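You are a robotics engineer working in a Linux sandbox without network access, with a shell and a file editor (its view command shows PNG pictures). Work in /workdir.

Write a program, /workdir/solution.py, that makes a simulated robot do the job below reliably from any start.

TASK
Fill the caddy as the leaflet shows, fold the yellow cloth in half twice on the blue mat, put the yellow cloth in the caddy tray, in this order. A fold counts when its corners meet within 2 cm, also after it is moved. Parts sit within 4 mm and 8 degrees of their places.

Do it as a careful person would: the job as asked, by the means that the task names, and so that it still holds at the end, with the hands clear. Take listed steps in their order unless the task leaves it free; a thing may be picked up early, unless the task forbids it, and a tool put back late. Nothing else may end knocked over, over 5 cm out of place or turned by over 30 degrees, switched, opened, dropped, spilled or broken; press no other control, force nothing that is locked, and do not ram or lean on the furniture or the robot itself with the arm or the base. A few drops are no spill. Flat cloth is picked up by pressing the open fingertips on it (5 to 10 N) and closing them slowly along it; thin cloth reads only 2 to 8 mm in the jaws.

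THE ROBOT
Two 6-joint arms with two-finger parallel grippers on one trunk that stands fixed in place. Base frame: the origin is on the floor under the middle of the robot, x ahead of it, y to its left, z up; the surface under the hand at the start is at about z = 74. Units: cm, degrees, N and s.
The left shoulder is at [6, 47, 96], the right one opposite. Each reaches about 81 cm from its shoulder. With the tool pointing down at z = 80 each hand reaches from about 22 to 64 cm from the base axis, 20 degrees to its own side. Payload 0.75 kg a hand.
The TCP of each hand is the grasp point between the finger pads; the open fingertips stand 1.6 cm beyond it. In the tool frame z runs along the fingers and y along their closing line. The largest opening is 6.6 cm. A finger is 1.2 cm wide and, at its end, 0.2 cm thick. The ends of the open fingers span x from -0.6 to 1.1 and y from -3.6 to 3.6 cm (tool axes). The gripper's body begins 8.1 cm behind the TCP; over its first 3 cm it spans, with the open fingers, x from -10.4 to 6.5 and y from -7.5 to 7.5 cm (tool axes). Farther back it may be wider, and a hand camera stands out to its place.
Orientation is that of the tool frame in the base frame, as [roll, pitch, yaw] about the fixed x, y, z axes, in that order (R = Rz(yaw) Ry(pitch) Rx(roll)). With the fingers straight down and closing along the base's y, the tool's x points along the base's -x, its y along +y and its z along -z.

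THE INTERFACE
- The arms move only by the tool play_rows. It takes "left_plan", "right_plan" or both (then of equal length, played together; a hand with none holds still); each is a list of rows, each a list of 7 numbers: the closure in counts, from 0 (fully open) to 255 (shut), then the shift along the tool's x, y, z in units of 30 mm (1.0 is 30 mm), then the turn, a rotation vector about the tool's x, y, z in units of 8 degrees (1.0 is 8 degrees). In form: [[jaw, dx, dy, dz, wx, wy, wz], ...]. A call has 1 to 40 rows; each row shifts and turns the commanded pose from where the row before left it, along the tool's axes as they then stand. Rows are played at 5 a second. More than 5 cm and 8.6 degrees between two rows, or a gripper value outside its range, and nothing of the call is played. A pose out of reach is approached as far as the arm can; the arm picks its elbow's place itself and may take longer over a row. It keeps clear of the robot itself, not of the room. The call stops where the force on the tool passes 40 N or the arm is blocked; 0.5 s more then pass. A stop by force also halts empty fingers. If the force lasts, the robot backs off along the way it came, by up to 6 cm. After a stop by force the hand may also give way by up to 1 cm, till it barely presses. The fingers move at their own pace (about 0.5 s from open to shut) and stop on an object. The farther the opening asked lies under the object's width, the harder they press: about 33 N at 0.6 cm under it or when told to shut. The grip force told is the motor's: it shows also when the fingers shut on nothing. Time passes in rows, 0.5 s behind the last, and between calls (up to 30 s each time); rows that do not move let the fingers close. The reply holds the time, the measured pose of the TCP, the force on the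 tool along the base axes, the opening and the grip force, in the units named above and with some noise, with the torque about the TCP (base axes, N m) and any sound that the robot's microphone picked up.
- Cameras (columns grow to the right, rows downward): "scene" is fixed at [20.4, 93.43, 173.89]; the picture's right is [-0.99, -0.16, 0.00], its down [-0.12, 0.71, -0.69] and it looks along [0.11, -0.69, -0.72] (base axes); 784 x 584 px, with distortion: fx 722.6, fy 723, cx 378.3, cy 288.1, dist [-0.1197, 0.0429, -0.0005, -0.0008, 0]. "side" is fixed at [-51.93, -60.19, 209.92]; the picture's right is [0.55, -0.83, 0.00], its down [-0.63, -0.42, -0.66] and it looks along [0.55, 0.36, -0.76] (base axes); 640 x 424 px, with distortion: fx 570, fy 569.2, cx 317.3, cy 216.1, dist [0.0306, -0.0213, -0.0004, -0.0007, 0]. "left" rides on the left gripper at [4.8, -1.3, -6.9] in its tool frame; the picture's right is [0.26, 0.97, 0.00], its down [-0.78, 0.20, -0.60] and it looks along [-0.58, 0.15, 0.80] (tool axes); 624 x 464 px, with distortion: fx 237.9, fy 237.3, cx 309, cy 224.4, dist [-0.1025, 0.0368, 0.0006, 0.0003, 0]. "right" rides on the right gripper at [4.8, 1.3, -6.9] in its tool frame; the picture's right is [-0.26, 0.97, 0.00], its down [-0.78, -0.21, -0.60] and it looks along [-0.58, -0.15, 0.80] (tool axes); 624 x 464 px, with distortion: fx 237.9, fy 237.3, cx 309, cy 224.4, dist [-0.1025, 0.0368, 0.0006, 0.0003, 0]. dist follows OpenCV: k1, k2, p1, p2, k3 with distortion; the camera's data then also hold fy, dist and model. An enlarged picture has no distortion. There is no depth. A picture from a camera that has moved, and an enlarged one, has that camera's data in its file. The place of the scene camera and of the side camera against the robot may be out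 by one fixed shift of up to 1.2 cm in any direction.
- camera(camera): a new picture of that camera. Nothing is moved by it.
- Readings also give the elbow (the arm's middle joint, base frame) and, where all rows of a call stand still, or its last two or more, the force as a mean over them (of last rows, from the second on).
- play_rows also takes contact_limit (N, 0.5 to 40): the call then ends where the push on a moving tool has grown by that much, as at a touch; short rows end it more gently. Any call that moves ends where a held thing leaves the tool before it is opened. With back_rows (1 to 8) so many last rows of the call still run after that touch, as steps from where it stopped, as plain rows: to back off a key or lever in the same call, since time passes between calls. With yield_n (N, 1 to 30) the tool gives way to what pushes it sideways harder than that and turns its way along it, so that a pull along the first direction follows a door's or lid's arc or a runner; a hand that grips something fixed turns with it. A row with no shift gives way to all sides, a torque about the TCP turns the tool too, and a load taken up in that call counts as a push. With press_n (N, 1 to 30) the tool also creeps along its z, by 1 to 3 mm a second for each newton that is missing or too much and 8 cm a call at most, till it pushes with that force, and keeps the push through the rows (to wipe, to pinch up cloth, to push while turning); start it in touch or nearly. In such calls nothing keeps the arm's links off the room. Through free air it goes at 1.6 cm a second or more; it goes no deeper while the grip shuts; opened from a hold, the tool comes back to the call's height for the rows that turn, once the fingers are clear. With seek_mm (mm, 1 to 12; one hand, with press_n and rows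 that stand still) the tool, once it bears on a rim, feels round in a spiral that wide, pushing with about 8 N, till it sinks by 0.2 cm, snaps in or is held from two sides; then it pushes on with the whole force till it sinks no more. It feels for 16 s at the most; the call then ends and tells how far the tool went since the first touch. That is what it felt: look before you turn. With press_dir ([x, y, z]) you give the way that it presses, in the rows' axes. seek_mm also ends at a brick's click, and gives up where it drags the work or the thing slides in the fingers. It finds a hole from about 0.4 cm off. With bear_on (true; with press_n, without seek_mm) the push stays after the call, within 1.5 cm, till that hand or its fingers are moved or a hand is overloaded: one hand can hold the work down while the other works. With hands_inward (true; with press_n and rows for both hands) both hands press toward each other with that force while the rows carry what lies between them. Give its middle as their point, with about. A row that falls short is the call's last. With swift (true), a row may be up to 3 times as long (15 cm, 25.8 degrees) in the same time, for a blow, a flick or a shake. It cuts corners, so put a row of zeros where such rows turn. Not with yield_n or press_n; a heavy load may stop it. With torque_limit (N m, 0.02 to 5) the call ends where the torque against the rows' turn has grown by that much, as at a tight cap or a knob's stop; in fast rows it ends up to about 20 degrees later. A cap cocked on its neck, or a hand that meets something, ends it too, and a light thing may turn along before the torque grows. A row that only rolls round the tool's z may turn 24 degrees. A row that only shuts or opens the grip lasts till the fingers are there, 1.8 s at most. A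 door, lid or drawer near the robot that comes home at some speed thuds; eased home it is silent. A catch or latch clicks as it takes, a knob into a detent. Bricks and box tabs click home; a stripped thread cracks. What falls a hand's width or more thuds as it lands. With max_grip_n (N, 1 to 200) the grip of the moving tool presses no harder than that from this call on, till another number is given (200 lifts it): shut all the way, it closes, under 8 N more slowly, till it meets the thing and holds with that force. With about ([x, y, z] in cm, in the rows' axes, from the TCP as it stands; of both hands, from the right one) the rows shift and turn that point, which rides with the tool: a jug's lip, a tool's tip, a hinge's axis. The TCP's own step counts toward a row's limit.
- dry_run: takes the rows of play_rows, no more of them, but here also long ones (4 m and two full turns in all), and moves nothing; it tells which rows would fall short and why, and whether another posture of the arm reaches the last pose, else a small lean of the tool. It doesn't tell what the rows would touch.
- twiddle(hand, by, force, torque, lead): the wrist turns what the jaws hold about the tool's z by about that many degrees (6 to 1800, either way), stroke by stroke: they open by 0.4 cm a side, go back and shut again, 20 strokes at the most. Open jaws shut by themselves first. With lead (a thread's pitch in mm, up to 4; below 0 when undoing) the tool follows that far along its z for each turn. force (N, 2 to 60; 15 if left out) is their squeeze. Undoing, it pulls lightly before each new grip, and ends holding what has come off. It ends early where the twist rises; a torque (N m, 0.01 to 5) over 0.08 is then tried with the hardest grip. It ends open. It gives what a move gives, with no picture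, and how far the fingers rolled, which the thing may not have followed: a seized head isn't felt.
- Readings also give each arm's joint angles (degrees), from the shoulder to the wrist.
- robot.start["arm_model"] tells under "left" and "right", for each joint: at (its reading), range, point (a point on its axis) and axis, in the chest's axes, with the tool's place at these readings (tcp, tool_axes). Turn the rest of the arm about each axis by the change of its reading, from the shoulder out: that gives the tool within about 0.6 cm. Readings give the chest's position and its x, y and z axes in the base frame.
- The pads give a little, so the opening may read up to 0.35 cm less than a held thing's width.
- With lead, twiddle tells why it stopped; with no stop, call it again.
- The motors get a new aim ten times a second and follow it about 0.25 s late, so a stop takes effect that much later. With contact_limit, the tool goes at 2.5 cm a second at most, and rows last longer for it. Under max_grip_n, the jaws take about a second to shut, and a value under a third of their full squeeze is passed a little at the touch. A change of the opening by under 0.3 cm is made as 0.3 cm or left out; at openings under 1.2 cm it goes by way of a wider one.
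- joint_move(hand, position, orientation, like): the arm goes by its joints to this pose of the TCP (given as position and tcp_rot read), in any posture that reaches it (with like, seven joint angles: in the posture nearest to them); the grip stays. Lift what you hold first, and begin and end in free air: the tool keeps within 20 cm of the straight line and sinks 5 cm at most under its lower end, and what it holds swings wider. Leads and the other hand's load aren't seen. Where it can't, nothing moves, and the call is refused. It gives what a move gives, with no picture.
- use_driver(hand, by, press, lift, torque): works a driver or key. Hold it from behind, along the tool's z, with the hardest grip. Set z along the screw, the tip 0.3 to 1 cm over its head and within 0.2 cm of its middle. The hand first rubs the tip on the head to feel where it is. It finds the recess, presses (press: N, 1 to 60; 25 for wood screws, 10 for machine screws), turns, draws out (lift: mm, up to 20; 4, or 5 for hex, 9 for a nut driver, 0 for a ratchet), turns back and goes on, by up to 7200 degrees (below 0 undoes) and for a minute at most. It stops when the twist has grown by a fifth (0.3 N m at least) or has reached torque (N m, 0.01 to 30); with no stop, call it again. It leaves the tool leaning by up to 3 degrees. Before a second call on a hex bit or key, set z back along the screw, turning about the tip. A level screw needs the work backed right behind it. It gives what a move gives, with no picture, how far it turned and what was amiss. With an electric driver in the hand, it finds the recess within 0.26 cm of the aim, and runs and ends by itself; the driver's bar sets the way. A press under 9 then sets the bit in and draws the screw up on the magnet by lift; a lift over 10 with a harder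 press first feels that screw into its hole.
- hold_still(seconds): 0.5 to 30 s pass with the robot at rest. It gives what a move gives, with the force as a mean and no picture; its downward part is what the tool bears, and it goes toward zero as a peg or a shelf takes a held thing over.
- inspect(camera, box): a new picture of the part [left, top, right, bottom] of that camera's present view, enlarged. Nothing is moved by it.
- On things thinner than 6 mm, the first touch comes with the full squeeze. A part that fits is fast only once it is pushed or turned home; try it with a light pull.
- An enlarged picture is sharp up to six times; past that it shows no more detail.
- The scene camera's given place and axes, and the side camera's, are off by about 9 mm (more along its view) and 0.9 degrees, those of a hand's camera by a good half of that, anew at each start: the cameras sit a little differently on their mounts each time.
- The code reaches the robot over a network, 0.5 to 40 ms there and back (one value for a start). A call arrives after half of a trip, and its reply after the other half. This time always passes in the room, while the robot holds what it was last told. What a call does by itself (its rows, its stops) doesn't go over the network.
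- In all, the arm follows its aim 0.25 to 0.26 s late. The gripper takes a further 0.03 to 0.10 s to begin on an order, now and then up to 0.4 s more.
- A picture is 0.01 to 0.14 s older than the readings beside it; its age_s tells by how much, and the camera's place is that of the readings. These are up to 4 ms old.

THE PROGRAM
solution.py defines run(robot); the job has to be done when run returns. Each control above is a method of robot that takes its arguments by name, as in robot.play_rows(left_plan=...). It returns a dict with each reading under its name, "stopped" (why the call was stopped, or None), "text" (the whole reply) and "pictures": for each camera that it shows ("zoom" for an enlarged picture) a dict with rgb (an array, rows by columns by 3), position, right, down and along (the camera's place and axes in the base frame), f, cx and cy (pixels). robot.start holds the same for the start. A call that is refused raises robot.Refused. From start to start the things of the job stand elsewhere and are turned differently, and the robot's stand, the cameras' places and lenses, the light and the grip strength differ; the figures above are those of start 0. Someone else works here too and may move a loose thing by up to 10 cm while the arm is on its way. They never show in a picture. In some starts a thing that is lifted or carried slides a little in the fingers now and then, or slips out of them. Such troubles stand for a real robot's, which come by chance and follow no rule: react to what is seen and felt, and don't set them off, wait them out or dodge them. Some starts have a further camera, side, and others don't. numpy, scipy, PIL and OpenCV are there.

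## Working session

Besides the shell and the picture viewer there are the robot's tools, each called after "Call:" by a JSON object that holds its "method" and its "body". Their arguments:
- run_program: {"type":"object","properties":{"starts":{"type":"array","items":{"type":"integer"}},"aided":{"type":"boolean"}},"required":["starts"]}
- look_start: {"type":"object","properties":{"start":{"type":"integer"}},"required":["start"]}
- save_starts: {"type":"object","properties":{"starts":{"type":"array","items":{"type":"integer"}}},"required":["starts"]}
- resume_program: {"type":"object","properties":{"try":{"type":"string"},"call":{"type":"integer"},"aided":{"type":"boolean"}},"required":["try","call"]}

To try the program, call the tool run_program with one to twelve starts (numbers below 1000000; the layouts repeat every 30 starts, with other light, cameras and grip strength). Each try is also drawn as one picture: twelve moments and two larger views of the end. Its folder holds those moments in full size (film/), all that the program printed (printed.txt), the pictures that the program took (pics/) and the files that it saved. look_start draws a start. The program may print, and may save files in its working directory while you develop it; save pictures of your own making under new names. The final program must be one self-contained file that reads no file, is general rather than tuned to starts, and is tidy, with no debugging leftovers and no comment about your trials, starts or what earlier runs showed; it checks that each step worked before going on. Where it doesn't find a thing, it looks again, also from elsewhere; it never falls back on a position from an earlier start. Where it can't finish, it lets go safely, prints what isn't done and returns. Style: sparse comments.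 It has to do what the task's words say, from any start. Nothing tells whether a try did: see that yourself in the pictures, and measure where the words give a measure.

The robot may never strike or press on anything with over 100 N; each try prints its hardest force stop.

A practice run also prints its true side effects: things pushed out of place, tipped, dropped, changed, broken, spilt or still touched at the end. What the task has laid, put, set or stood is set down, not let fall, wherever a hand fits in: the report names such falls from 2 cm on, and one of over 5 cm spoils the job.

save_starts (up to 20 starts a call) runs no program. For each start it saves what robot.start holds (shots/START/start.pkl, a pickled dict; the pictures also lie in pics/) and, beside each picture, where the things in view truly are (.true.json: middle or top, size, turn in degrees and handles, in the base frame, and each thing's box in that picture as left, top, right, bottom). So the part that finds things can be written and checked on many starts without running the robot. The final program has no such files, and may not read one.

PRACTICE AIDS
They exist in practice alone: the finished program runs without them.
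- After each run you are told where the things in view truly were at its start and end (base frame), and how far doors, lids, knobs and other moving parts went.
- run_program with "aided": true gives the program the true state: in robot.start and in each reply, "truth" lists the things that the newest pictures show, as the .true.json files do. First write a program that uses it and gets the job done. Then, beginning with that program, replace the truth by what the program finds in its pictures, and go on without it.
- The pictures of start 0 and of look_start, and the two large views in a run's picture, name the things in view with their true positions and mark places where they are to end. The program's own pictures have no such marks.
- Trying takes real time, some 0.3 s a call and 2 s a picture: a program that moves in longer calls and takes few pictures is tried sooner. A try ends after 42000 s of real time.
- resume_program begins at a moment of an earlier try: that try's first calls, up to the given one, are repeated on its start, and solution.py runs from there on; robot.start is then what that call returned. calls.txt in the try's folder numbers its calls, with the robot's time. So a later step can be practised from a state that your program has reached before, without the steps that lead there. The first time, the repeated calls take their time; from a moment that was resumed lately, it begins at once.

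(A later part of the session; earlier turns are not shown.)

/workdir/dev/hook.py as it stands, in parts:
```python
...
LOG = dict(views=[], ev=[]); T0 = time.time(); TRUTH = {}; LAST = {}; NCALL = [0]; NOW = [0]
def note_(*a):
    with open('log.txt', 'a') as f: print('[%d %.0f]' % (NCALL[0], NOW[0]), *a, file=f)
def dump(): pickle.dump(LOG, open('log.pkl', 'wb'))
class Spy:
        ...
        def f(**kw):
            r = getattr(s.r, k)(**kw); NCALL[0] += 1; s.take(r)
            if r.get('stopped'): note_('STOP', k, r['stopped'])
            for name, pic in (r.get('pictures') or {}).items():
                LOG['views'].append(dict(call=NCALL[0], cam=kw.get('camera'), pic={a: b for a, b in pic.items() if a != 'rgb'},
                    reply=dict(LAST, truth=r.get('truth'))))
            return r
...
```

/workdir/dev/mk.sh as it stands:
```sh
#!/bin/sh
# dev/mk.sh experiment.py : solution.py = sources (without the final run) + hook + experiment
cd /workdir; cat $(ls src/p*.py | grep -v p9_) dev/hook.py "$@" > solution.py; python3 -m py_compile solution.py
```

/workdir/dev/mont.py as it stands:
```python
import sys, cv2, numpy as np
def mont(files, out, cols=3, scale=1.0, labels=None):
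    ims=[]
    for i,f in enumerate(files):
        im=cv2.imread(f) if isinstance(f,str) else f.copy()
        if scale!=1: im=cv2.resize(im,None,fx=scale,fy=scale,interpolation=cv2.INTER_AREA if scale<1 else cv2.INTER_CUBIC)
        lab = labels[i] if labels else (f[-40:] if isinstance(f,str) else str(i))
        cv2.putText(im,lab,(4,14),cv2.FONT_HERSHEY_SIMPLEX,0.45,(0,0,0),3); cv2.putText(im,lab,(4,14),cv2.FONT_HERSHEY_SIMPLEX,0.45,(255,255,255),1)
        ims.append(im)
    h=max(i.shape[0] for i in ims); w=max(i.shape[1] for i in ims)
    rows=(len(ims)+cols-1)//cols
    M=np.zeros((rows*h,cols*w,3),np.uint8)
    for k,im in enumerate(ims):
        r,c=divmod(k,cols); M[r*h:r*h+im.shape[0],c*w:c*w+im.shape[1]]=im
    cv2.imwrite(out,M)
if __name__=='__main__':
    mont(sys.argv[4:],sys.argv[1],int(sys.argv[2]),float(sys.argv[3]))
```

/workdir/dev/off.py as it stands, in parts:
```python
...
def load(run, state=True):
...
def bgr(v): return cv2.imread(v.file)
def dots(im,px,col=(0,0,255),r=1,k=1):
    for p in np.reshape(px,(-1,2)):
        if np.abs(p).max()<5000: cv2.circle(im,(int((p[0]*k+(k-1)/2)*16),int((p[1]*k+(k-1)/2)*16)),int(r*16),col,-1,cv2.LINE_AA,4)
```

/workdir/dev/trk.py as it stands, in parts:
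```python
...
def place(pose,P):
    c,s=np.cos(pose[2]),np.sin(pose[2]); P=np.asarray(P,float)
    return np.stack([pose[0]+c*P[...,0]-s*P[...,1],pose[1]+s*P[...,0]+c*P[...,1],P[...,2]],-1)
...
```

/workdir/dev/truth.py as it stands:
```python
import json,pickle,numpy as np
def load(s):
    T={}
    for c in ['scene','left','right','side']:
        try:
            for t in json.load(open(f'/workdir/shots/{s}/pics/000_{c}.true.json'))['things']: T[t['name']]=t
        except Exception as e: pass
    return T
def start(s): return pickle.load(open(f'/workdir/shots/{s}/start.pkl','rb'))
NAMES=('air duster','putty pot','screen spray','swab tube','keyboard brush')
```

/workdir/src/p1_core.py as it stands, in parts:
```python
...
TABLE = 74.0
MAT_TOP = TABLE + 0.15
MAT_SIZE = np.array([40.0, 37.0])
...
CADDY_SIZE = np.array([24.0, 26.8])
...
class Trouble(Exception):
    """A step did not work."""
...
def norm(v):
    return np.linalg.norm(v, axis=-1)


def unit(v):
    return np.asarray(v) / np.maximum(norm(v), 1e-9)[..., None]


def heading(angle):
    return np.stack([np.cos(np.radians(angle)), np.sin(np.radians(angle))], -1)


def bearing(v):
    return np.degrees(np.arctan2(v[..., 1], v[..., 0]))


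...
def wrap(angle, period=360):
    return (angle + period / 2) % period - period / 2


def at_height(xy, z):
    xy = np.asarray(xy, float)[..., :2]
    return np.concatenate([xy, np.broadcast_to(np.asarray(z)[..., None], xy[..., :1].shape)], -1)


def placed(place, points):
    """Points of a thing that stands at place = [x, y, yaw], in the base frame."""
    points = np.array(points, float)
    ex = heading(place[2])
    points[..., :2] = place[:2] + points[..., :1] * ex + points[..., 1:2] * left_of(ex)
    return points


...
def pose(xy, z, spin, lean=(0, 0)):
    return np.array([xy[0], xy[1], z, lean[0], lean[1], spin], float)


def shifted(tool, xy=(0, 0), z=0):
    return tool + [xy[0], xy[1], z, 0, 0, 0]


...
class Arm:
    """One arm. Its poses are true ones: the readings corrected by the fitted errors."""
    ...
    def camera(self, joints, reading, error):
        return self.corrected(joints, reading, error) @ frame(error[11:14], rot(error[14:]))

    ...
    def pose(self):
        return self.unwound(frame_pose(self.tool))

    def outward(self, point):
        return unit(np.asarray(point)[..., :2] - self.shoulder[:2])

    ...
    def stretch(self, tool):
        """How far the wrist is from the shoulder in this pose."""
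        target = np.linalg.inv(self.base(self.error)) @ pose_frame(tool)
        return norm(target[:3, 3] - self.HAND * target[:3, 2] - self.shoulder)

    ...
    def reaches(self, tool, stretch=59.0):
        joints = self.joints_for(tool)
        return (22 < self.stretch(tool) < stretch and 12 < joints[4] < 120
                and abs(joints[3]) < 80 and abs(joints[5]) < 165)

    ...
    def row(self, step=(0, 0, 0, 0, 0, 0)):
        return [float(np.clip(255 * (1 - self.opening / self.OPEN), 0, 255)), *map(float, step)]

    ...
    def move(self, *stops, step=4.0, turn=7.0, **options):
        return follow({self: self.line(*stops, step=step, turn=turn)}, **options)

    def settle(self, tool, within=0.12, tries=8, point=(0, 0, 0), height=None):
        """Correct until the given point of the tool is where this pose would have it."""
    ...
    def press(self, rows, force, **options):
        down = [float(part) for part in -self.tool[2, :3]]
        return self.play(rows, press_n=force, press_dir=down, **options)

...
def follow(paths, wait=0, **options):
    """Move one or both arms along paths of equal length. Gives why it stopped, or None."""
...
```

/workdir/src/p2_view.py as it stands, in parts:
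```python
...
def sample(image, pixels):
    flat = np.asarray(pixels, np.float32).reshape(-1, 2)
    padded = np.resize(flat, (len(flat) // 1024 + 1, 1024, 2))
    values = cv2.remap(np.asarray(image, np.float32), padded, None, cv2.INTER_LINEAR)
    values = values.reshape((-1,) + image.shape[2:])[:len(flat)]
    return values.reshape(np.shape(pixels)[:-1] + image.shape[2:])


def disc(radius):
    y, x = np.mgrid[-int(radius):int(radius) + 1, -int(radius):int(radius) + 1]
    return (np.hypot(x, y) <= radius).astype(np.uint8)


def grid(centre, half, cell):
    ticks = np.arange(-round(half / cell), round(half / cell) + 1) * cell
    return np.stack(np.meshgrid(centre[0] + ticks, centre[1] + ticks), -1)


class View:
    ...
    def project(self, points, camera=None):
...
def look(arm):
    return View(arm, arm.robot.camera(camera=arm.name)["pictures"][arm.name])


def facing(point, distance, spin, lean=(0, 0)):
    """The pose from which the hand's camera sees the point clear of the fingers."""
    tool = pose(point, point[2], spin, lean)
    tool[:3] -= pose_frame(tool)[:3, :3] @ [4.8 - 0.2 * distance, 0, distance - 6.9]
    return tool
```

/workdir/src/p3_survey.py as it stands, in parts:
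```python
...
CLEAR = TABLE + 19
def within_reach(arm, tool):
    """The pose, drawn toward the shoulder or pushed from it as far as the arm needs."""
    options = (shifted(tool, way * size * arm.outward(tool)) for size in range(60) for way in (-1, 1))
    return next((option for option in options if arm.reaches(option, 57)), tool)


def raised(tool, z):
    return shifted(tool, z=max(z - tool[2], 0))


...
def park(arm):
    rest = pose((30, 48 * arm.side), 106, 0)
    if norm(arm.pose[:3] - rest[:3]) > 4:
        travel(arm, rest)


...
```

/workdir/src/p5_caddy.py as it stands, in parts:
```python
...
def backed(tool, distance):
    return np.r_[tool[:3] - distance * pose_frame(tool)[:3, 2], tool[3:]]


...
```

View /workdir/view/a.png

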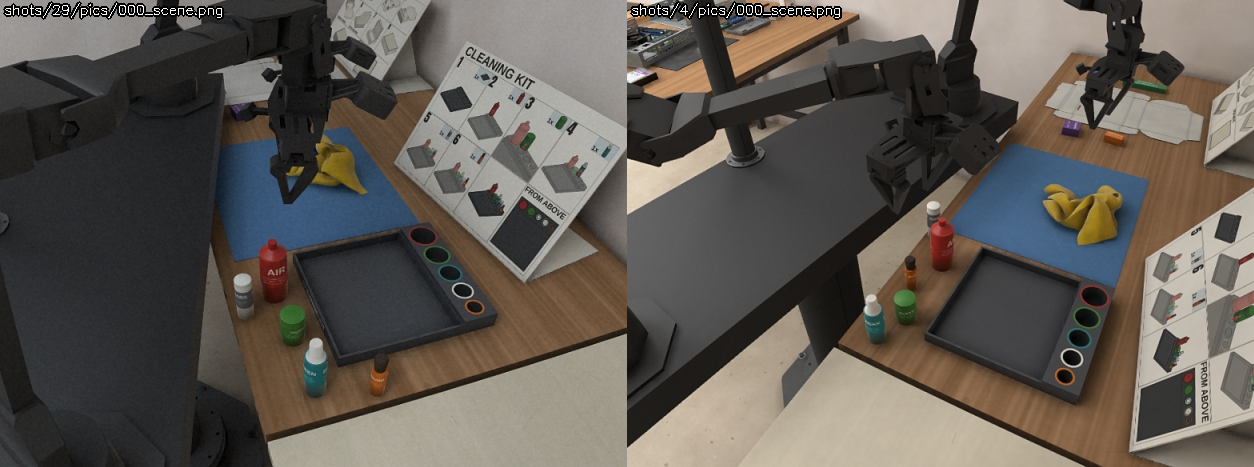

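```bash
cd /workdir && cat > src/p6_cloth.py <<'EOF'


# ---------------------------------------------------------------- handling cloth

CLOTH = 28.0
TIP = 1.6


class Patch:
    """The cloth as it lies on the table, seen from above."""

    CELL = 0.2

    def __init__(self, views, near, level=MAT_TOP + 0.2):
        spots = grid(near, 46, self.CELL)
        yellow, ground = np.zeros((2,) + spots.shape[:2], bool)
        for view in views:
            pixels = view.project(at_height(spots, level))
            yellow |= sample(view.mask("yellow"), pixels) > 0.5
            ground |= sample(view.mask("blue") | view.mask("wood"), pixels) > 0.5
        ground = cv2.morphologyEx(np.uint8(ground), cv2.MORPH_OPEN, disc(1)) > 0
        labels, _ = ndimage.label(cv2.morphologyEx(np.uint8(yellow & ~ground), cv2.MORPH_CLOSE, disc(2)))
        mask = ndimage.binary_fill_holes(labels == 1 + np.bincount(labels.ravel(), minlength=2)[1:].argmax())
        self.points, self.area = spots[mask], mask.sum() * self.CELL ** 2
        if self.area < 15:
            raise Trouble("the cloth is not in view")
        columns, rows = cv2.findContours(np.uint8(mask), cv2.RETR_EXTERNAL, cv2.CHAIN_APPROX_NONE)[0][0][:, 0].T
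        self.rim = spots[rows, columns]
        self.bare = cv2.dilate(np.uint8(ground), disc(4))[rows, columns] > 0

    def around(self, point, radius):
        return self.points[norm(self.points - point) < radius]

    def inward(self, point, radius=4):
        return unit(self.around(point, radius).mean(0) - point)

    def angle(self, point, radius):
        """The angle that the cloth fills round a point of its rim."""
        return 360 * len(self.around(point, radius)) * self.CELL ** 2 / (np.pi * radius ** 2)

    def farthest(self, way):
        return self.rim[(self.rim @ way).argmax()]


def fingertips(arm):
    return (arm.tool @ [0, 0, TIP, 1])[:3]


def pinching(arm, point, ridge, level=MAT_TOP):
    """The most upright pose with both fingertips on the point, closing across the ridge, or None."""
    ahead = bearing(arm.outward(point))
    turn = wrap(ridge - ahead, 180)
    for yaw in ahead + np.linspace(turn, 0, 8):
        for tilt in sorted(range(-30, 43, 3), key=abs):
            tool = backed(pose(point, level, yaw, tilt * heading(yaw)), TIP)
            if arm.reaches(tool, 57 + abs(tilt) / 15):
                return tool
    return None


def dangling(arm, point, spin):
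    """The most upright pose with the fingertips at this point in the air, or as near as they get."""
    tools = [backed(pose(point, point[2], spin, tilt * arm.outward(point)), TIP)
             for tilt in sorted(range(-30, 91, 2), key=abs)
             if tilt < 42 + 3 * (point[2] - TABLE)]
    for tool in tools:
        if arm.reaches(tool, min(56 + norm(tool[3:5]) / 15, 59.8)):
            return tool
    return shifted(tools[-1], min(59.8 - arm.stretch(tools[-1]), 0) * arm.outward(point))


def sweep(stops, step=3.0, wait=1):
    """Move one or both hands through their stops, keeping time with each other."""
    legs = {arm: [arm.pose, *map(arm.unwound, poses)] for arm, poses in stops.items()}
    ways = np.diff(list(legs.values()), axis=1)
    counts = np.maximum(norm(ways[..., :3]) / step, norm(ways[..., 3:]) / 7).max(0).astype(int) + 1
    return follow({arm: np.concatenate([np.linspace(a, b, n + 1)[1:] for a, b, n in zip(poses, poses[1:], counts)])
                   for arm, poses in legs.items()}, wait=wait)


def pinch(arm, point, ridge, opening=4.0, force=5):
    tool = pinching(arm, point, ridge)
    if tool is None:
        raise Trouble(f"the {arm.name} hand does not reach the cloth")
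    arm.opening = opening
    arm.move(shifted(tool, z=7), shifted(tool, z=1.5), wait=1)
    arm.settle(shifted(tool, z=0.4), 0.25, 3, height=0.4)
    note_('pinch at', arm.name, tool, fingertips(arm) - at_height(point, MAT_TOP))
    arm.press([arm.row()] * 6, force)
    note_('pressed', fingertips(arm) - at_height(point, MAT_TOP), arm.force)
    rows = []
    for arm.opening in np.linspace(opening, 0, 7)[1:]:
        rows.append(arm.row())
    arm.press(rows + [arm.row()] * 2, force)
    note_('closed', fingertips(arm) - at_height(point, MAT_TOP), arm.gap, arm.grip, arm.force)
    arm.move(shifted(tool, z=2), step=1, wait=1)
    note_('lifted 2', fingertips(arm) - at_height(point, MAT_TOP), arm.gap)
    return tool


def outside(place, size, points):
    """How far the points lie outside a rectangle; negative inside it."""
    local = placed(np.array([0, 0, -place[2]]), np.asarray(points)[..., :2] - place[:2])
    return (np.abs(local) - size / 2).max(-1)


def choose_bench(left, right, mat, caddy):
    """Where both hands can spread the cloth: its near right corner and the way its right edge runs."""
    spots, options = grid(mat[:2] - CLOTH / 2, 16, 1.0).reshape(-1, 1, 2), []

    def excess(values):
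        return np.maximum(values, 0).max(-1)

    for yaw in range(-30, 22, 3):
        def at(*points):
            return spots + placed(np.array([0, 0, yaw]), CLOTH * np.array(points))

        def distance(arm, *points):
            return norm(at(*points) - arm.shoulder[:2])

        off_mat = outside(mat, MAT_SIZE, at(*[(x, y) for x in (0, 0.5, 1) for y in (0, 1)]))
        lacking = np.max([excess(distance(right, (0, 0)) - 69), excess(distance(right, (1.1, 0)) - 76.7),
                          excess(24 - distance(left, (0, 1))), excess(distance(left, (0.85, 0.55)) - 70),
                          excess(24 - at((0, 0), (0, 1))[..., 0]), excess(off_mat - 5),
                          excess(3.5 - outside(caddy, CADDY_SIZE, at(*[(x / 7, 0) for x in range(9)])))], 0)
        cost = 20 * lacking + np.maximum(off_mat + 2, 0).sum(-1) + 0.3 * excess(distance(right, (0, 0)) - 59)
        options.append((cost.min(), *spots[cost.argmin(), 0], yaw))
    return np.array(min(options)[1:])
EOF
cat >> dev/hook.py <<'EOF'
def shot(robot, tag, cam='scene'):
    robot.camera(camera=cam); t = TRUTH['yellow cloth']; LOG['views'][-1]['tag'] = tag
    note_('SHOT', tag, t['at'] == NCALL[0], t['own_corners'], t['lies_open'], t['top_z'], {k: v for k, v in t.items() if k not in ('name', 'centre', 'corners', 'top_z', 'own_corners', 'lies_open', 'box', 'at')})
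EOF
cat > dev/state.py <<'EOF'
import sys,pickle,glob,numpy as np
S=pickle.load(open(glob.glob('/workdir/runs/'+sys.argv[1])[0]+'/log.pkl','rb'))['state']
print('STATE = {'+', '.join('%r: np.array(%r)'%(k,np.asarray(v,float).round(4).tolist()) for k,v in S.items())+'}')
print('''def restore(robot):
    robot = Spy(robot); L, R = Arm(robot, 'left'), Arm(robot, 'right'); LOG['state'] = STATE
    L.error, R.error = STATE['L'], STATE['R']; L.balance, R.balance = np.float32(STATE['bal'])
    return robot, L, R, STATE['mat'], STATE.get('caddy_end', STATE['caddy'])''')
EOF
cat > dev/x5.py <<'EOF'
def run(robot):
    robot, L, R, mat, caddy = restore(robot)
    bench = choose_bench(L, R, mat, caddy); yaw = bench[2]; note_('bench', bench)
    def at(x, y, z): return placed(bench, [x, y, MAT_TOP + z])
    def peer(arm, point, distance, spin=0):
        ahead = arm.outward(point)
        stances = [facing(at_height(point, TABLE), distance, bearing(ahead) + spin, tilt * ahead) for tilt in range(10, 61, 5)]
        arm.opening = arm.OPEN
        arm.move(next((s for s in stances if arm.reaches(s, 58)), within_reach(arm, stances[0])), wait=1)
        return look(arm)
    def release(*arms):
        for a in arms: a.opening = 3.0
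        sweep({a: [a.pose] for a in arms}, wait=2)
        sweep({a: [shifted(a.pose, z=10)] for a in arms}, wait=0)
    try:
        views = [peer(L, mat[:2] + [d, 0], 40) for d in (-8, 8)]
        P = Patch(views, mat[:2])
        rim = P.rim[::2]
        tip = rim[np.argmin([abs(P.angle(p, 2.5) - 90) + abs(P.angle(p, 6) - 90) for p in rim])]
        ring = P.rim[np.abs(norm(P.rim - tip) - 7) < .3]
        E = ring[np.argmin([abs(P.angle(p, 3) - 180) for p in ring])]
        note_('area', P.area, 'tip', tip, 'E', E); shot(robot, 'start')
        inw = P.inward(E, 3)
        t = pinch(L, E + 1.0 * inw, bearing(inw))
        sweep({L: [dangling(L, fingertips(L) + [0, 0, 25], t[5]), dangling(L, at(3, -3, 40), yaw - 60)]}, 4, wait=2)
        shot(robot, 'hung'); note_(L.gap)
        sweep({L: [dangling(L, at(6, 31, 5), yaw - 60), dangling(L, at(6, 35, 4), yaw - 60)]}, 2.5)
        shot(robot, 'laid')
        R.move(raised(R.pose, CLEAR))
        P = Patch([peer(R, at(3, 2, 0), 24)], mat[:2])
        A = P.farthest(heading(yaw - 90)); inw = P.inward(A); note_('A', A, inw, P.angle(A, 2.5), P.angle(A, 5))
        t = pinch(R, A + 1.5 * inw, bearing(inw))
        shot(robot, 'pinched A')
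        span = norm(fingertips(L) - fingertips(R)); note_('span', span)
        def both(x, z): return dangling(L, at(x, 1 + span, z), yaw - 60), dangling(R, at(x, 1, z), yaw + 60)
        def go(*stops, **k):
            l, r = zip(*[both(*s) for s in stops]); sweep({L: l, R: r}, **k); note_('at', fingertips(L), fingertips(R), L.gap, R.gap)
        go((6, 24), (27, 27), step=4, wait=2); shot(robot, 'hung AP')
        go((6, 5), (2, 3), step=2.5); shot(robot, 'laid AP')
        release(L)
        P = Patch([peer(L, at(20, 15, 0), 32)], mat[:2])
        B = P.farthest(heading(yaw)); inw = P.inward(B); note_('B', B, inw, P.angle(B, 2.5), P.angle(B, 5), norm(B - fingertips(R)[:2]))
        t = pinch(L, B + 1.5 * inw, bearing(inw)); shot(robot, 'pinched B')
        span = min(norm(fingertips(L) - fingertips(R)), 26); note_('span', span)
        sweep({a: [dangling(a, fingertips(a) + [0, 0, 20], a.pose[5])] for a in (L, R)}, 4, wait=0)
        go((20, 31), (31, 31), step=4, wait=2); shot(robot, 'hung AB')
        go((5, 5), (1, 2), step=2.5); shot(robot, 'laid AB')
        release(L, R); park(R)
        P = Patch([peer(L, at(d, 14, 0), 40) for d in (6, 22)], mat[:2]); note_('area', P.area)
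        park(L); shot(robot, 'end')
    except Trouble as e: print(e)
    finally: dump(); print('t', NOW[0], round(time.time() - T0))
EOF
python3 dev/state.py 013_start0 > dev/st.py; dev/mk.sh dev/st.py dev/x5.py
cat > dev/t1.py <<'EOF'
from off import *
ims=[]
for r in ('013_start0','013_start4','013_start5','013_start9'):
    D=load(r); vs=[D['view'](i) for i in (0,1,2)]
    P=Patch(vs,D['state']['mat'][:2]); im=bgr(vs[1]); dots(im,vs[1].project(at_height(P.rim,74.3)),r=.6); ims.append(im); print(P.area,P.bare.mean())
    print(choose_bench(D['arms']['left'],D['arms']['right'],D['state']['mat'],D['state']['caddy']))
mont(ims,'/workdir/view/a.png',2,1)
EOF
cd dev; python3 t1.py
```

```text
241.68000000000004 0.9142857142857143
[31.61  3.06 -9.  ]
214.40000000000003 0.9528985507246377
[22.65 21.53 -9.  ]
221.24000000000004 0.8910891089108911
[34.91  0.67  0.  ]
227.40000000000003 0.9238410596026491
[28.28  8.22 -9.  ]
```

View /workdir/view/a.png

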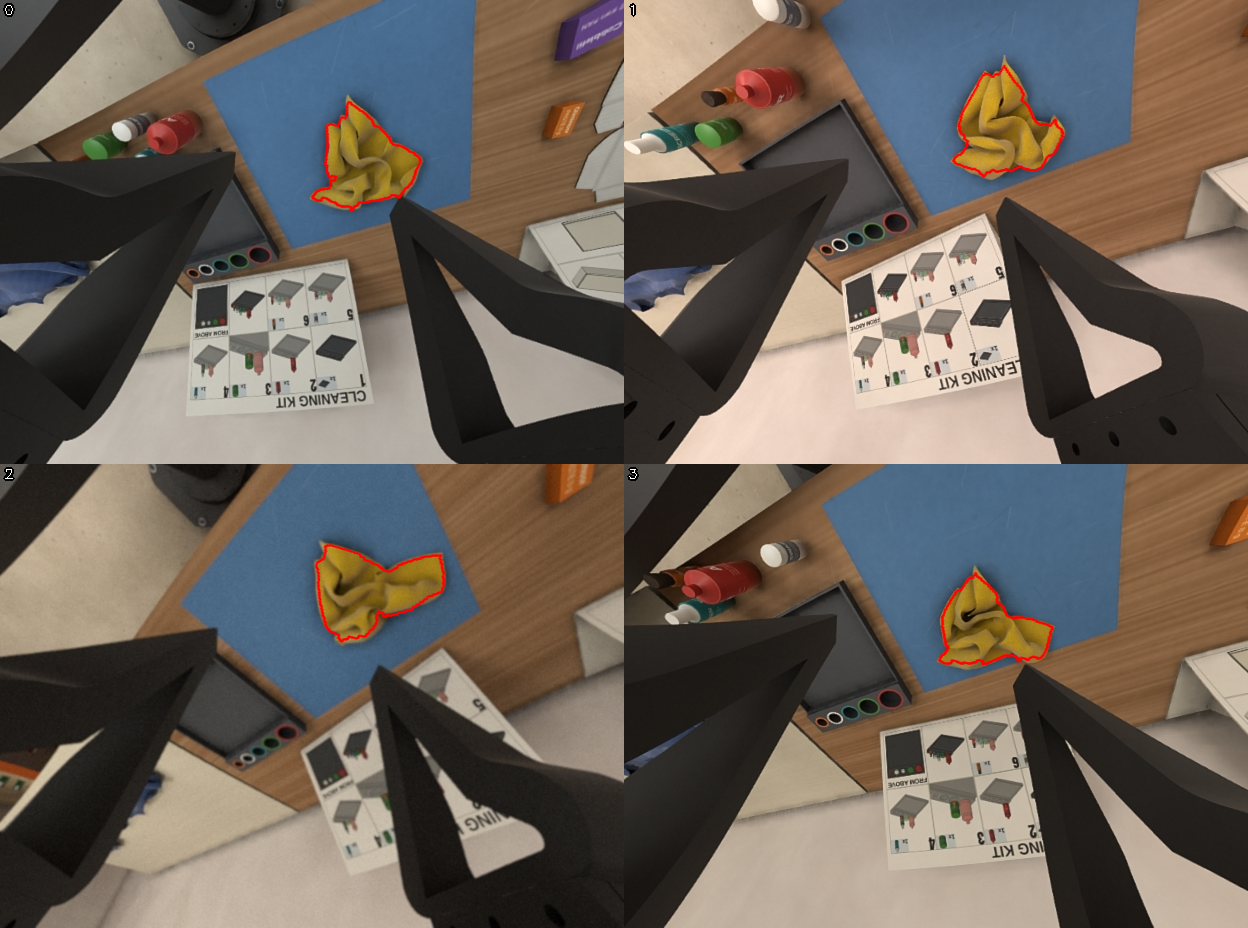

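Call:
{"method": "resume_program", "body": {"try": "013_start0", "call": 158, "aided": true}}

```text
start 0: the program ran to its end; ended at 286 s after 17 calls; force stops 0; side effects: screen cloth is still touched; picture: runs/014_start0/film.png
truly, at the start (base frame, cm): air duster middle [32.5, -5.3, 79.9], turned -26.0 degrees; putty pot middle [27.5, -19.3, 76.8], turned 145.0 degrees; screen spray middle [33.4, -12.1, 79.3], turned 169.0 degrees; swab tube middle [28.5, -10.8, 78.0], turned -97.0 degrees; keyboard brush middle [26.7, -27.7, 77.8], turned -112.0 degrees; yellow cloth middle [53.8, 16.8, 76.0], its own corners [[41.8, 19.5, 75.6], [45.9, 15.8, 74.3], [55.4, 5.0, 74.3], [58.7, 21.7, 77.6]], 29% lying open; blue mat top [50.5, 17.5, 74.2], turned -100.0 degrees; caddy tray top [46.5, -17.3, 74.4], turned -100.0 degrees; caddy middle [49.5, -17.8, 75.5], turned -100.0 degrees
truly, at the end (base frame, cm): air duster middle [60.3, -11.9, 80.3], turned -81.0 degrees; putty pot middle [59.4, -17.2, 77.2], turned 153.0 degrees; screen spray middle [58.6, -22.1, 79.7], turned -127.0 degrees; swab tube middle [57.8, -26.3, 78.4], turned -74.0 degrees; keyboard brush middle [57.2, -30.1, 78.2], turned -94.0 degrees; yellow cloth middle [38.8, 30.7, 75.9], its own corners [[37.8, 22.2, 74.8], [41.3, 29.9, 74.8], [37.2, 23.4, 75.0], [34.7, 22.1, 74.4]], 24% lying open; blue mat top [50.5, 17.5, 74.2], turned -100.0 degrees; caddy tray top [45.6, -18.2, 74.4], turned -100.0 degrees; fan carton middle [50.7, 51.4, 75.2], turned -93.0 degrees; paste carton middle [62.6, 49.9, 75.1], turned -16.0 degrees; white spares box right front ear middle [47.6, 60.8, 74.1], turned to -0.0 degrees (shut 90.0, open 0.0); white spares box right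 side middle [57.3, 59.1, 74.1], turned to 0.0 degrees (shut 90.0, open 0.0); caddy middle [48.5, -18.7, 75.5], turned -100.0 degrees; white spares box right back ear middle [66.6, 57.6, 74.1], turned to 0.0 degrees (shut 90.0, open 0.0); white spares box front wall middle [49.9, 72.9, 74.1], turned to -0.0 degrees (shut 90.0, open 0.0); white spares box wall top middle [47.5, 73.3, 74.1], turned to -0.0 degrees (shut 90.0, open 0.0)
truly, parts that move: white spares box right front ear turns from 90 (shut) to 0 (open) degrees: -0 at the start, -0 to -0 on the way, -0 at the end; white spares box right side turns from 90 (shut) to 0 (open) degrees: 0 at the start, 0 to 0 on the way, 0 at the end; white spares box right back ear turns from 90 (shut) to 0 (open) degrees: 0 at the start, 0 to 0 on the way, 0 at the end; white spares box right lid wing turns from 90 (shut) to 0 (open) degrees: 0 at the start, 0 to 0 on the way, 0 at the end; white spares box inner wall turns from 90 (shut) to 0 (open) degrees: 0 at the start, 0 to 0 on the way, 0 at the end; white spares box wall top turns from 90 (shut) to 0 (open) degrees: -0 at the start, -0 to -0 on the way, -0 at the end; white spares box front wall turns from 90 (shut) to 0 (open) degrees: -0 at the start, -0 to -0 on the way, -0 at the end
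the right hand does not reach the cloth
t 286.0 278
```

```bash
cd /workdir && ls runs | tail -2 && cut -c1-220 runs/014*/log.txt
```

```text
013_start9
014_start0
[0 257] bench [31.61  3.06 -9.  ]
[4 261] area 239.24000000000004 tip [55.21  7.06] E [50.01 12.06]
[5 261] SHOT start True [[41.8, 19.5, 75.6], [45.9, 15.8, 74.3], [55.4, 5.0, 74.3], [58.7, 21.7, 77.6]] 0.29 80.8 {}
[7 266] pinch at left [  50.43   12.96   75.75   -0.     -0.   -114.83] [0.08 0.05 0.35]
[8 268] pressed [0.08 0.04 0.34] [-2.7  3.1  9.2]
[9 271] closed [ 0.23 -0.23  0.31] 0.37 33.0 [-7.3  6.5  8.2]
[10 272] lifted 2 [-0.12  0.11  1.14] 0.37
[12 276] SHOT hung True [[33.3, -0.1, 96.3], [35.8, -4.0, 109.9], [34.0, -0.4, 95.7], [31.2, 7.8, 88.0]] 0.17 116.2 {}
[12 276] 0.34
[14 282] SHOT laid True [[37.8, 22.2, 74.8], [41.3, 29.8, 74.8], [37.2, 23.4, 74.9], [34.7, 22.1, 74.4]] 0.24 80.7 {}
[17 286] A [35.21 23.66] [0.75 0.67] 83.60600146548974 88.73970330986191
```

```bash
cd /workdir && cat > dev/pics.py <<'EOF'
import sys,glob,cv2
sys.path.insert(0,'/workdir/dev')
from mont import mont
run=sorted(glob.glob('/workdir/runs/'+sys.argv[1]+'*'))[-1]
fs=[f for f in sorted(glob.glob(run+'/pics/*.png')) if '/000_' not in f]
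sel=eval('fs[%s]'%sys.argv[2]) if ':' in sys.argv[2] else [fs[int(i)] for i in sys.argv[2].split(',')]
cols=int(sys.argv[3]); w=int(sys.argv[4]) if len(sys.argv)>4 else 1260//cols
ims=[cv2.imread(f) for f in sel]
ims=[cv2.resize(i,(w,w*3//4),interpolation=cv2.INTER_AREA) for i in ims]
mont(ims,'/workdir/view/a.png',cols,1,['%d '%fs.index(f)+f.split('/')[-1][:-4] for f in sel]); print(len(fs))
EOF
python3 dev/pics.py 014 : 3
```

```text
6
```

View /workdir/view/a.png

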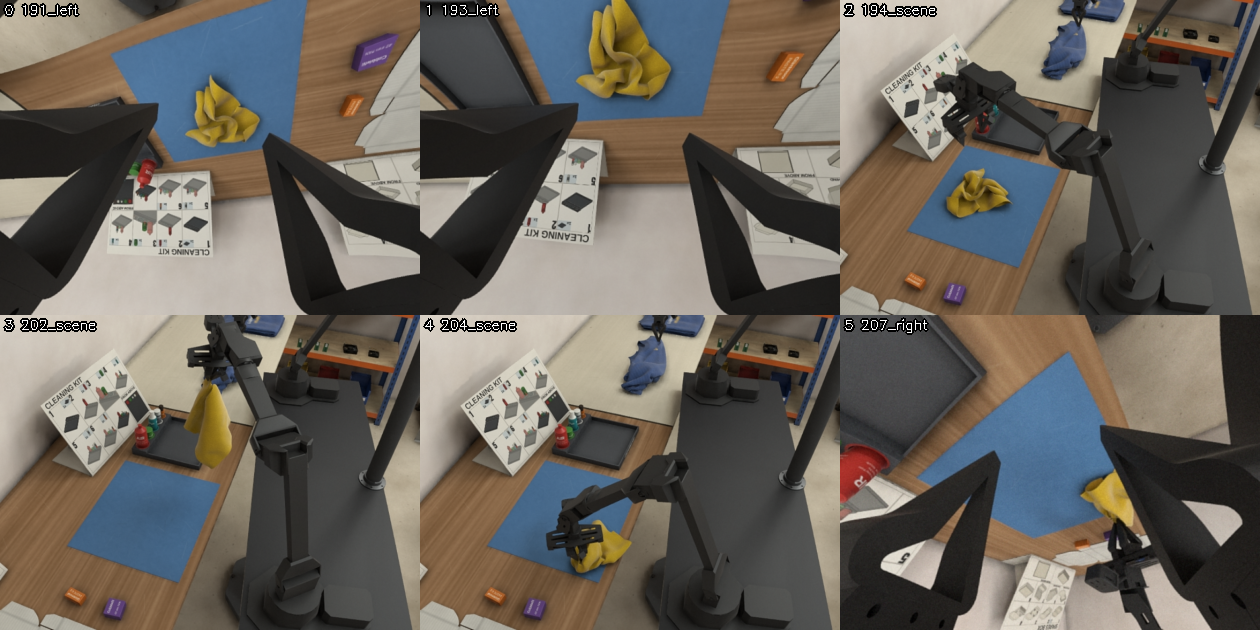

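```bash
cd /workdir && cat dev/e2.py | cut -c1-220; for s in 0 2 3 5; do grep -a -i "own\|\[\[" runs/005_start$s/printed.txt | cut -c1-200; ls runs/005_start$s/pics/*.png | xargs -n1 basename | tr '\n' ' '; echo; done
```

```text
def cl(robot,tag,cam='scene'):
    r=robot.camera(camera=cam); t=truth(r).get('yellow cloth')
    if t: print(tag,cam,t['own_corners'],'top',t['top_z'],'open',t['lies_open'])
    return t
def run(robot):
    L=Arm(robot,'left'); R=Arm(robot,'right'); T=truth(robot.start)
    t0=time.time()
    c=np.array(T['yellow cloth']['centre']); K=np.array(T['yellow cloth']['own_corners'])
    d=np.linalg.norm(K[:,:2]-c[:2],axis=1)-2*np.maximum(0,np.linalg.norm(K[:,:2]-[6,47],axis=1)-56); i=d.argmax(); k=K[i]
    u=(k-c)[:2]; u/=np.linalg.norm(u); yaw=(np.degrees(np.arctan2(u[1],u[0]))+90+20)%180-90-20
    g=k[:2]-1.5*u
    print('corner',i,k,'yaw',yaw)
    R.go([28,-22,97],down(80,45),step=4.5,turn=8)
    L.go([*g,84],down(yaw),jaw=100,step=4.5,turn=8)
    for _ in range(2):
        L.go(L.p+(np.array([*g,80])-L.read()[0]))
    L.rep('above'); robot.camera(camera='left')
    L.go(L.p+[0,0,-3.5]); L.play(L.still(5),press_n=5); L.rep('press')
    L.play(L.rows(L.p,n=6,jaw=255),press_n=5); L.rep('closed'); L.sync()
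    L.go(L.p+[0,0,8]); cl(robot,'lift','left'); L.rep('lift')
    L.play(L.rows([*g,98])+L.rows([34,20,122],down(0,10))+L.still(4)); L.rep('hang')
    cl(robot,'hang','right')
    for yaw in (-60,-120):
        L.go(L.p,down(-45,10,yaw*-1-45),turn=8,wait=3); cl(robot,'hang','right')
    cl(robot,'hang','scene'); cl(robot,'hang','left')
    L.go(L.p,down(-45,75,0),turn=8,wait=3); cl(robot,'flat','right'); cl(robot,'flat','scene')
    m=np.array(T['blue mat']['top'])
    L.play(L.rows([m[0]+12,m[1]-8,117],down(-45,60))+L.rows([m[0]-12,m[1]+14,80],down(-45,45),step=3))
    L.go(L.p,jaw=0,n=2); L.go(L.p+[0,0,18],down(-45,0),step=4.5,turn=8)
    cl(robot,'laid','left'); cl(robot,'laid','scene')
    print('real',time.time()-t0,L.r['time'])
lift left [[41.0, 20.0, 81.5], [44.7, 15.7, 74.7], [55.4, 5.0, 74.3], [57.6, 22.2, 76.8]] top 83.4 open 0.33
hang right [[33.1, 20.0, 121.6], [35.3, 26.3, 96.6], [44.5, 16.2, 84.8], [36.4, 26.9, 98.5]] top 123.3 open 0.12
hang right [[34.1, 20.5, 120.6], [40.8, 21.3, 95.3], [38.1, 10.8, 82.9], [41.6, 20.4, 97.1]] top 122.1 open 0.11
hang right [[35.2, 20.5, 120.9], [38.8, 14.0, 94.8], [27.5, 13.7, 82.2], [38.1, 13.0, 96.5]] top 121.8 open 0.11
hang scene [[35.2, 20.5, 120.9], [38.8, 14.0, 94.8], [27.6, 13.6, 82.2], [38.0, 13.0, 96.5]] top 121.8 open 0.11
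hang left [[35.2, 20.5, 120.9], [38.7, 14.0, 94.8], [27.7, 13.4, 82.2], [37.9, 13.1, 96.5]] top 121.8 open 0.11
flat right [[33.8, 20.2, 119.7], [42.5, 17.7, 97.8], [33.1, 11.3, 84.4], [42.0, 17.7, 98.9]] top 122.5 open 0.1
flat scene [[33.8, 20.2, 119.7], [42.6, 17.6, 97.8], [33.0, 11.5, 84.4], [42.0, 17.5, 98.9]] top 122.5 open 0.11
laid left [[36.9, 31.0, 74.3], [58.0, 25.0, 76.2], [61.0, 2.5, 74.6], [55.7, 20.9, 79.8]] top 79.9 open 0.34
laid scene [[36.9, 31.0, 74.3], [58.0, 25.0, 76.2], [61.0, 2.5, 74.6], [55.7, 20.9, 79.8]] top 79.9 open 0.34

lift left [[30.1, 21.0, 75.4], [35.8, 21.0, 74.3], [46.4, 15.4, 80.3], [33.5, 30.0, 74.3]] top 82.2 open 0.2
hang right [[34.4, 15.1, 81.8], [24.4, 18.8, 95.9], [35.3, 19.3, 120.4], [34.0, 15.8, 93.4]] top 121.0 open 0.1
hang right [[30.8, 16.3, 81.5], [28.7, 26.4, 95.5], [34.8, 18.0, 120.5], [31.1, 17.4, 93.1]] top 121.0 open 0.1
hang right [[30.3, 19.7, 81.4], [37.7, 27.6, 95.4], [33.5, 18.1, 120.4], [31.2, 19.8, 92.9]] top 121.0 open 0.1
hang scene [[30.3, 19.7, 81.4], [37.6, 27.7, 95.5], [33.5, 18.1, 120.4], [31.2, 19.8, 92.9]] top 121.0 open 0.1
hang left [[30.3, 19.7, 81.4], [37.6, 27.7, 95.5], [33.5, 18.1, 120.4], [31.2, 19.8, 92.9]] top 121.0 open 0.1
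flat right [[35.8, 18.9, 80.7], [33.2, 14.6, 95.6], [34.9, 19.8, 122.9], [38.6, 25.8, 95.0]] top 122.9 open 0.09
flat scene [[35.9, 19.0, 80.7], [33.1, 14.6, 95.6], [34.9, 19.8, 122.9], [38.7, 25.8, 95.0]] top 122.9 open 0.08
laid left [[54.2, 15.3, 74.3], [40.0, 25.3, 74.3], [28.4, 40.1, 75.8], [49.1, 21.0, 75.2]] top 77.1 open 0.37
laid scene [[54.2, 15.3, 74.3], [40.0, 25.3, 74.3], [28.4, 40.1, 75.8], [49.1, 21.0, 75.2]] top 77.1 open 0.37

lift left [[40.6, 14.9, 81.2], [45.4, 10.2, 74.3], [57.5, 2.5, 74.3], [50.0, 22.5, 74.3]] top 82.0 open 0.23
hang right [[32.7, 19.3, 121.1], [31.8, 17.3, 96.1], [40.9, 12.1, 84.4], [29.4, 25.5, 97.9]] top 122.1 open 0.12
hang right [[33.8, 20.9, 120.4], [30.9, 18.2, 95.0], [35.3, 11.8, 82.7], [32.5, 27.1, 97.5]] top 121.2 open 0.11
hang right [[36.0, 21.1, 121.0], [30.9, 22.0, 95.0], [30.4, 13.2, 82.6], [37.5, 27.3, 97.6]] top 121.4 open 0.11
hang scene [[36.0, 21.1, 121.0], [30.9, 22.0, 95.0], [30.5, 13.2, 82.6], [37.4, 27.3, 97.6]] top 121.4 open 0.11
hang left [[36.0, 21.1, 121.0], [30.8, 22.0, 95.0], [30.5, 13.1, 82.6], [37.2, 27.3, 97.6]] top 121.4 open 0.11
flat right [[33.8, 19.7, 119.4], [31.0, 13.7, 98.4], [35.3, 11.9, 85.7], [27.9, 22.0, 100.0]] top 123.0 open 0.1
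flat scene [[33.8, 19.7, 119.4], [31.1, 13.6, 98.4], [35.4, 11.9, 85.7], [27.9, 21.8, 99.9]] top 123.0 open 0.1
laid left [[34.0, 34.7, 74.5], [43.8, 19.5, 74.3], [61.1, 6.7, 75.3], [46.0, 28.0, 74.4]] top 79.9 open 0.35
laid scene [[34.0, 34.7, 74.5], [43.8, 19.5, 74.3], [61.1, 6.7, 75.3], [46.0, 28.0, 74.4]] top 79.9 open 0.35

lift left [[38.6, 19.7, 75.0], [43.8, 17.8, 74.3], [56.5, 14.9, 74.3], [48.7, 35.3, 81.5]] top 81.5 open 0.26
hang right [[40.1, 22.6, 95.5], [37.0, 20.8, 81.9], [34.3, 18.0, 91.8], [32.7, 19.9, 121.3]] top 121.3 open 0.14
hang right [[39.2, 12.3, 94.9], [36.8, 17.2, 81.2], [32.9, 17.9, 91.1], [33.8, 20.3, 120.5]] top 120.5 open 0.14
hang right [[32.3, 11.5, 94.6], [34.4, 15.9, 81.1], [31.7, 19.8, 91.4], [34.7, 20.3, 120.6]] top 120.6 open 0.14
hang scene [[32.3, 11.4, 94.6], [34.5, 15.8, 81.1], [31.7, 19.7, 91.4], [34.7, 20.3, 120.6]] top 120.6 open 0.14
hang left [[32.4, 11.4, 94.6], [34.5, 15.8, 81.1], [31.7, 19.7, 91.4], [34.7, 20.3, 120.6]] top 120.6 open 0.14
flat right [[35.1, 10.7, 98.0], [37.8, 16.5, 84.1], [35.0, 19.4, 93.6], [34.3, 20.1, 120.5]] top 122.6 open 0.14
flat scene [[35.4, 10.7, 98.0], [37.8, 16.6, 84.1], [35.0, 19.4, 93.6], [34.3, 20.1, 120.5]] top 122.6 open 0.14
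laid left [[46.0, 12.7, 74.3], [60.7, 5.4, 74.3], [54.1, 21.7, 74.3], [35.1, 30.3, 74.3]] top 78.5 open 0.44
laid scene [[46.0, 12.7, 74.3], [60.7, 5.4, 74.3], [54.1, 21.7, 74.3], [35.1, 30.3, 74.3]] top 78.5 open 0.44
ls: cannot access 'runs/005_start0/pics/*.png': No such file or directory
basename: missing operand
Try 'basename --help' for more information.
ls: cannot access 'runs/005_start2/pics/*.png': No such file or directory
basename: missing operand
Try 'basename --help' for more information.
ls: cannot access 'runs/005_start3/pics/*.png': No such file or directory
basename: missing operand
Try 'basename --help' for more information.
ls: cannot access 'runs/005_start5/pics/*.png': No such file or directory
basename: missing operand
Try 'basename --help' for more information.
```

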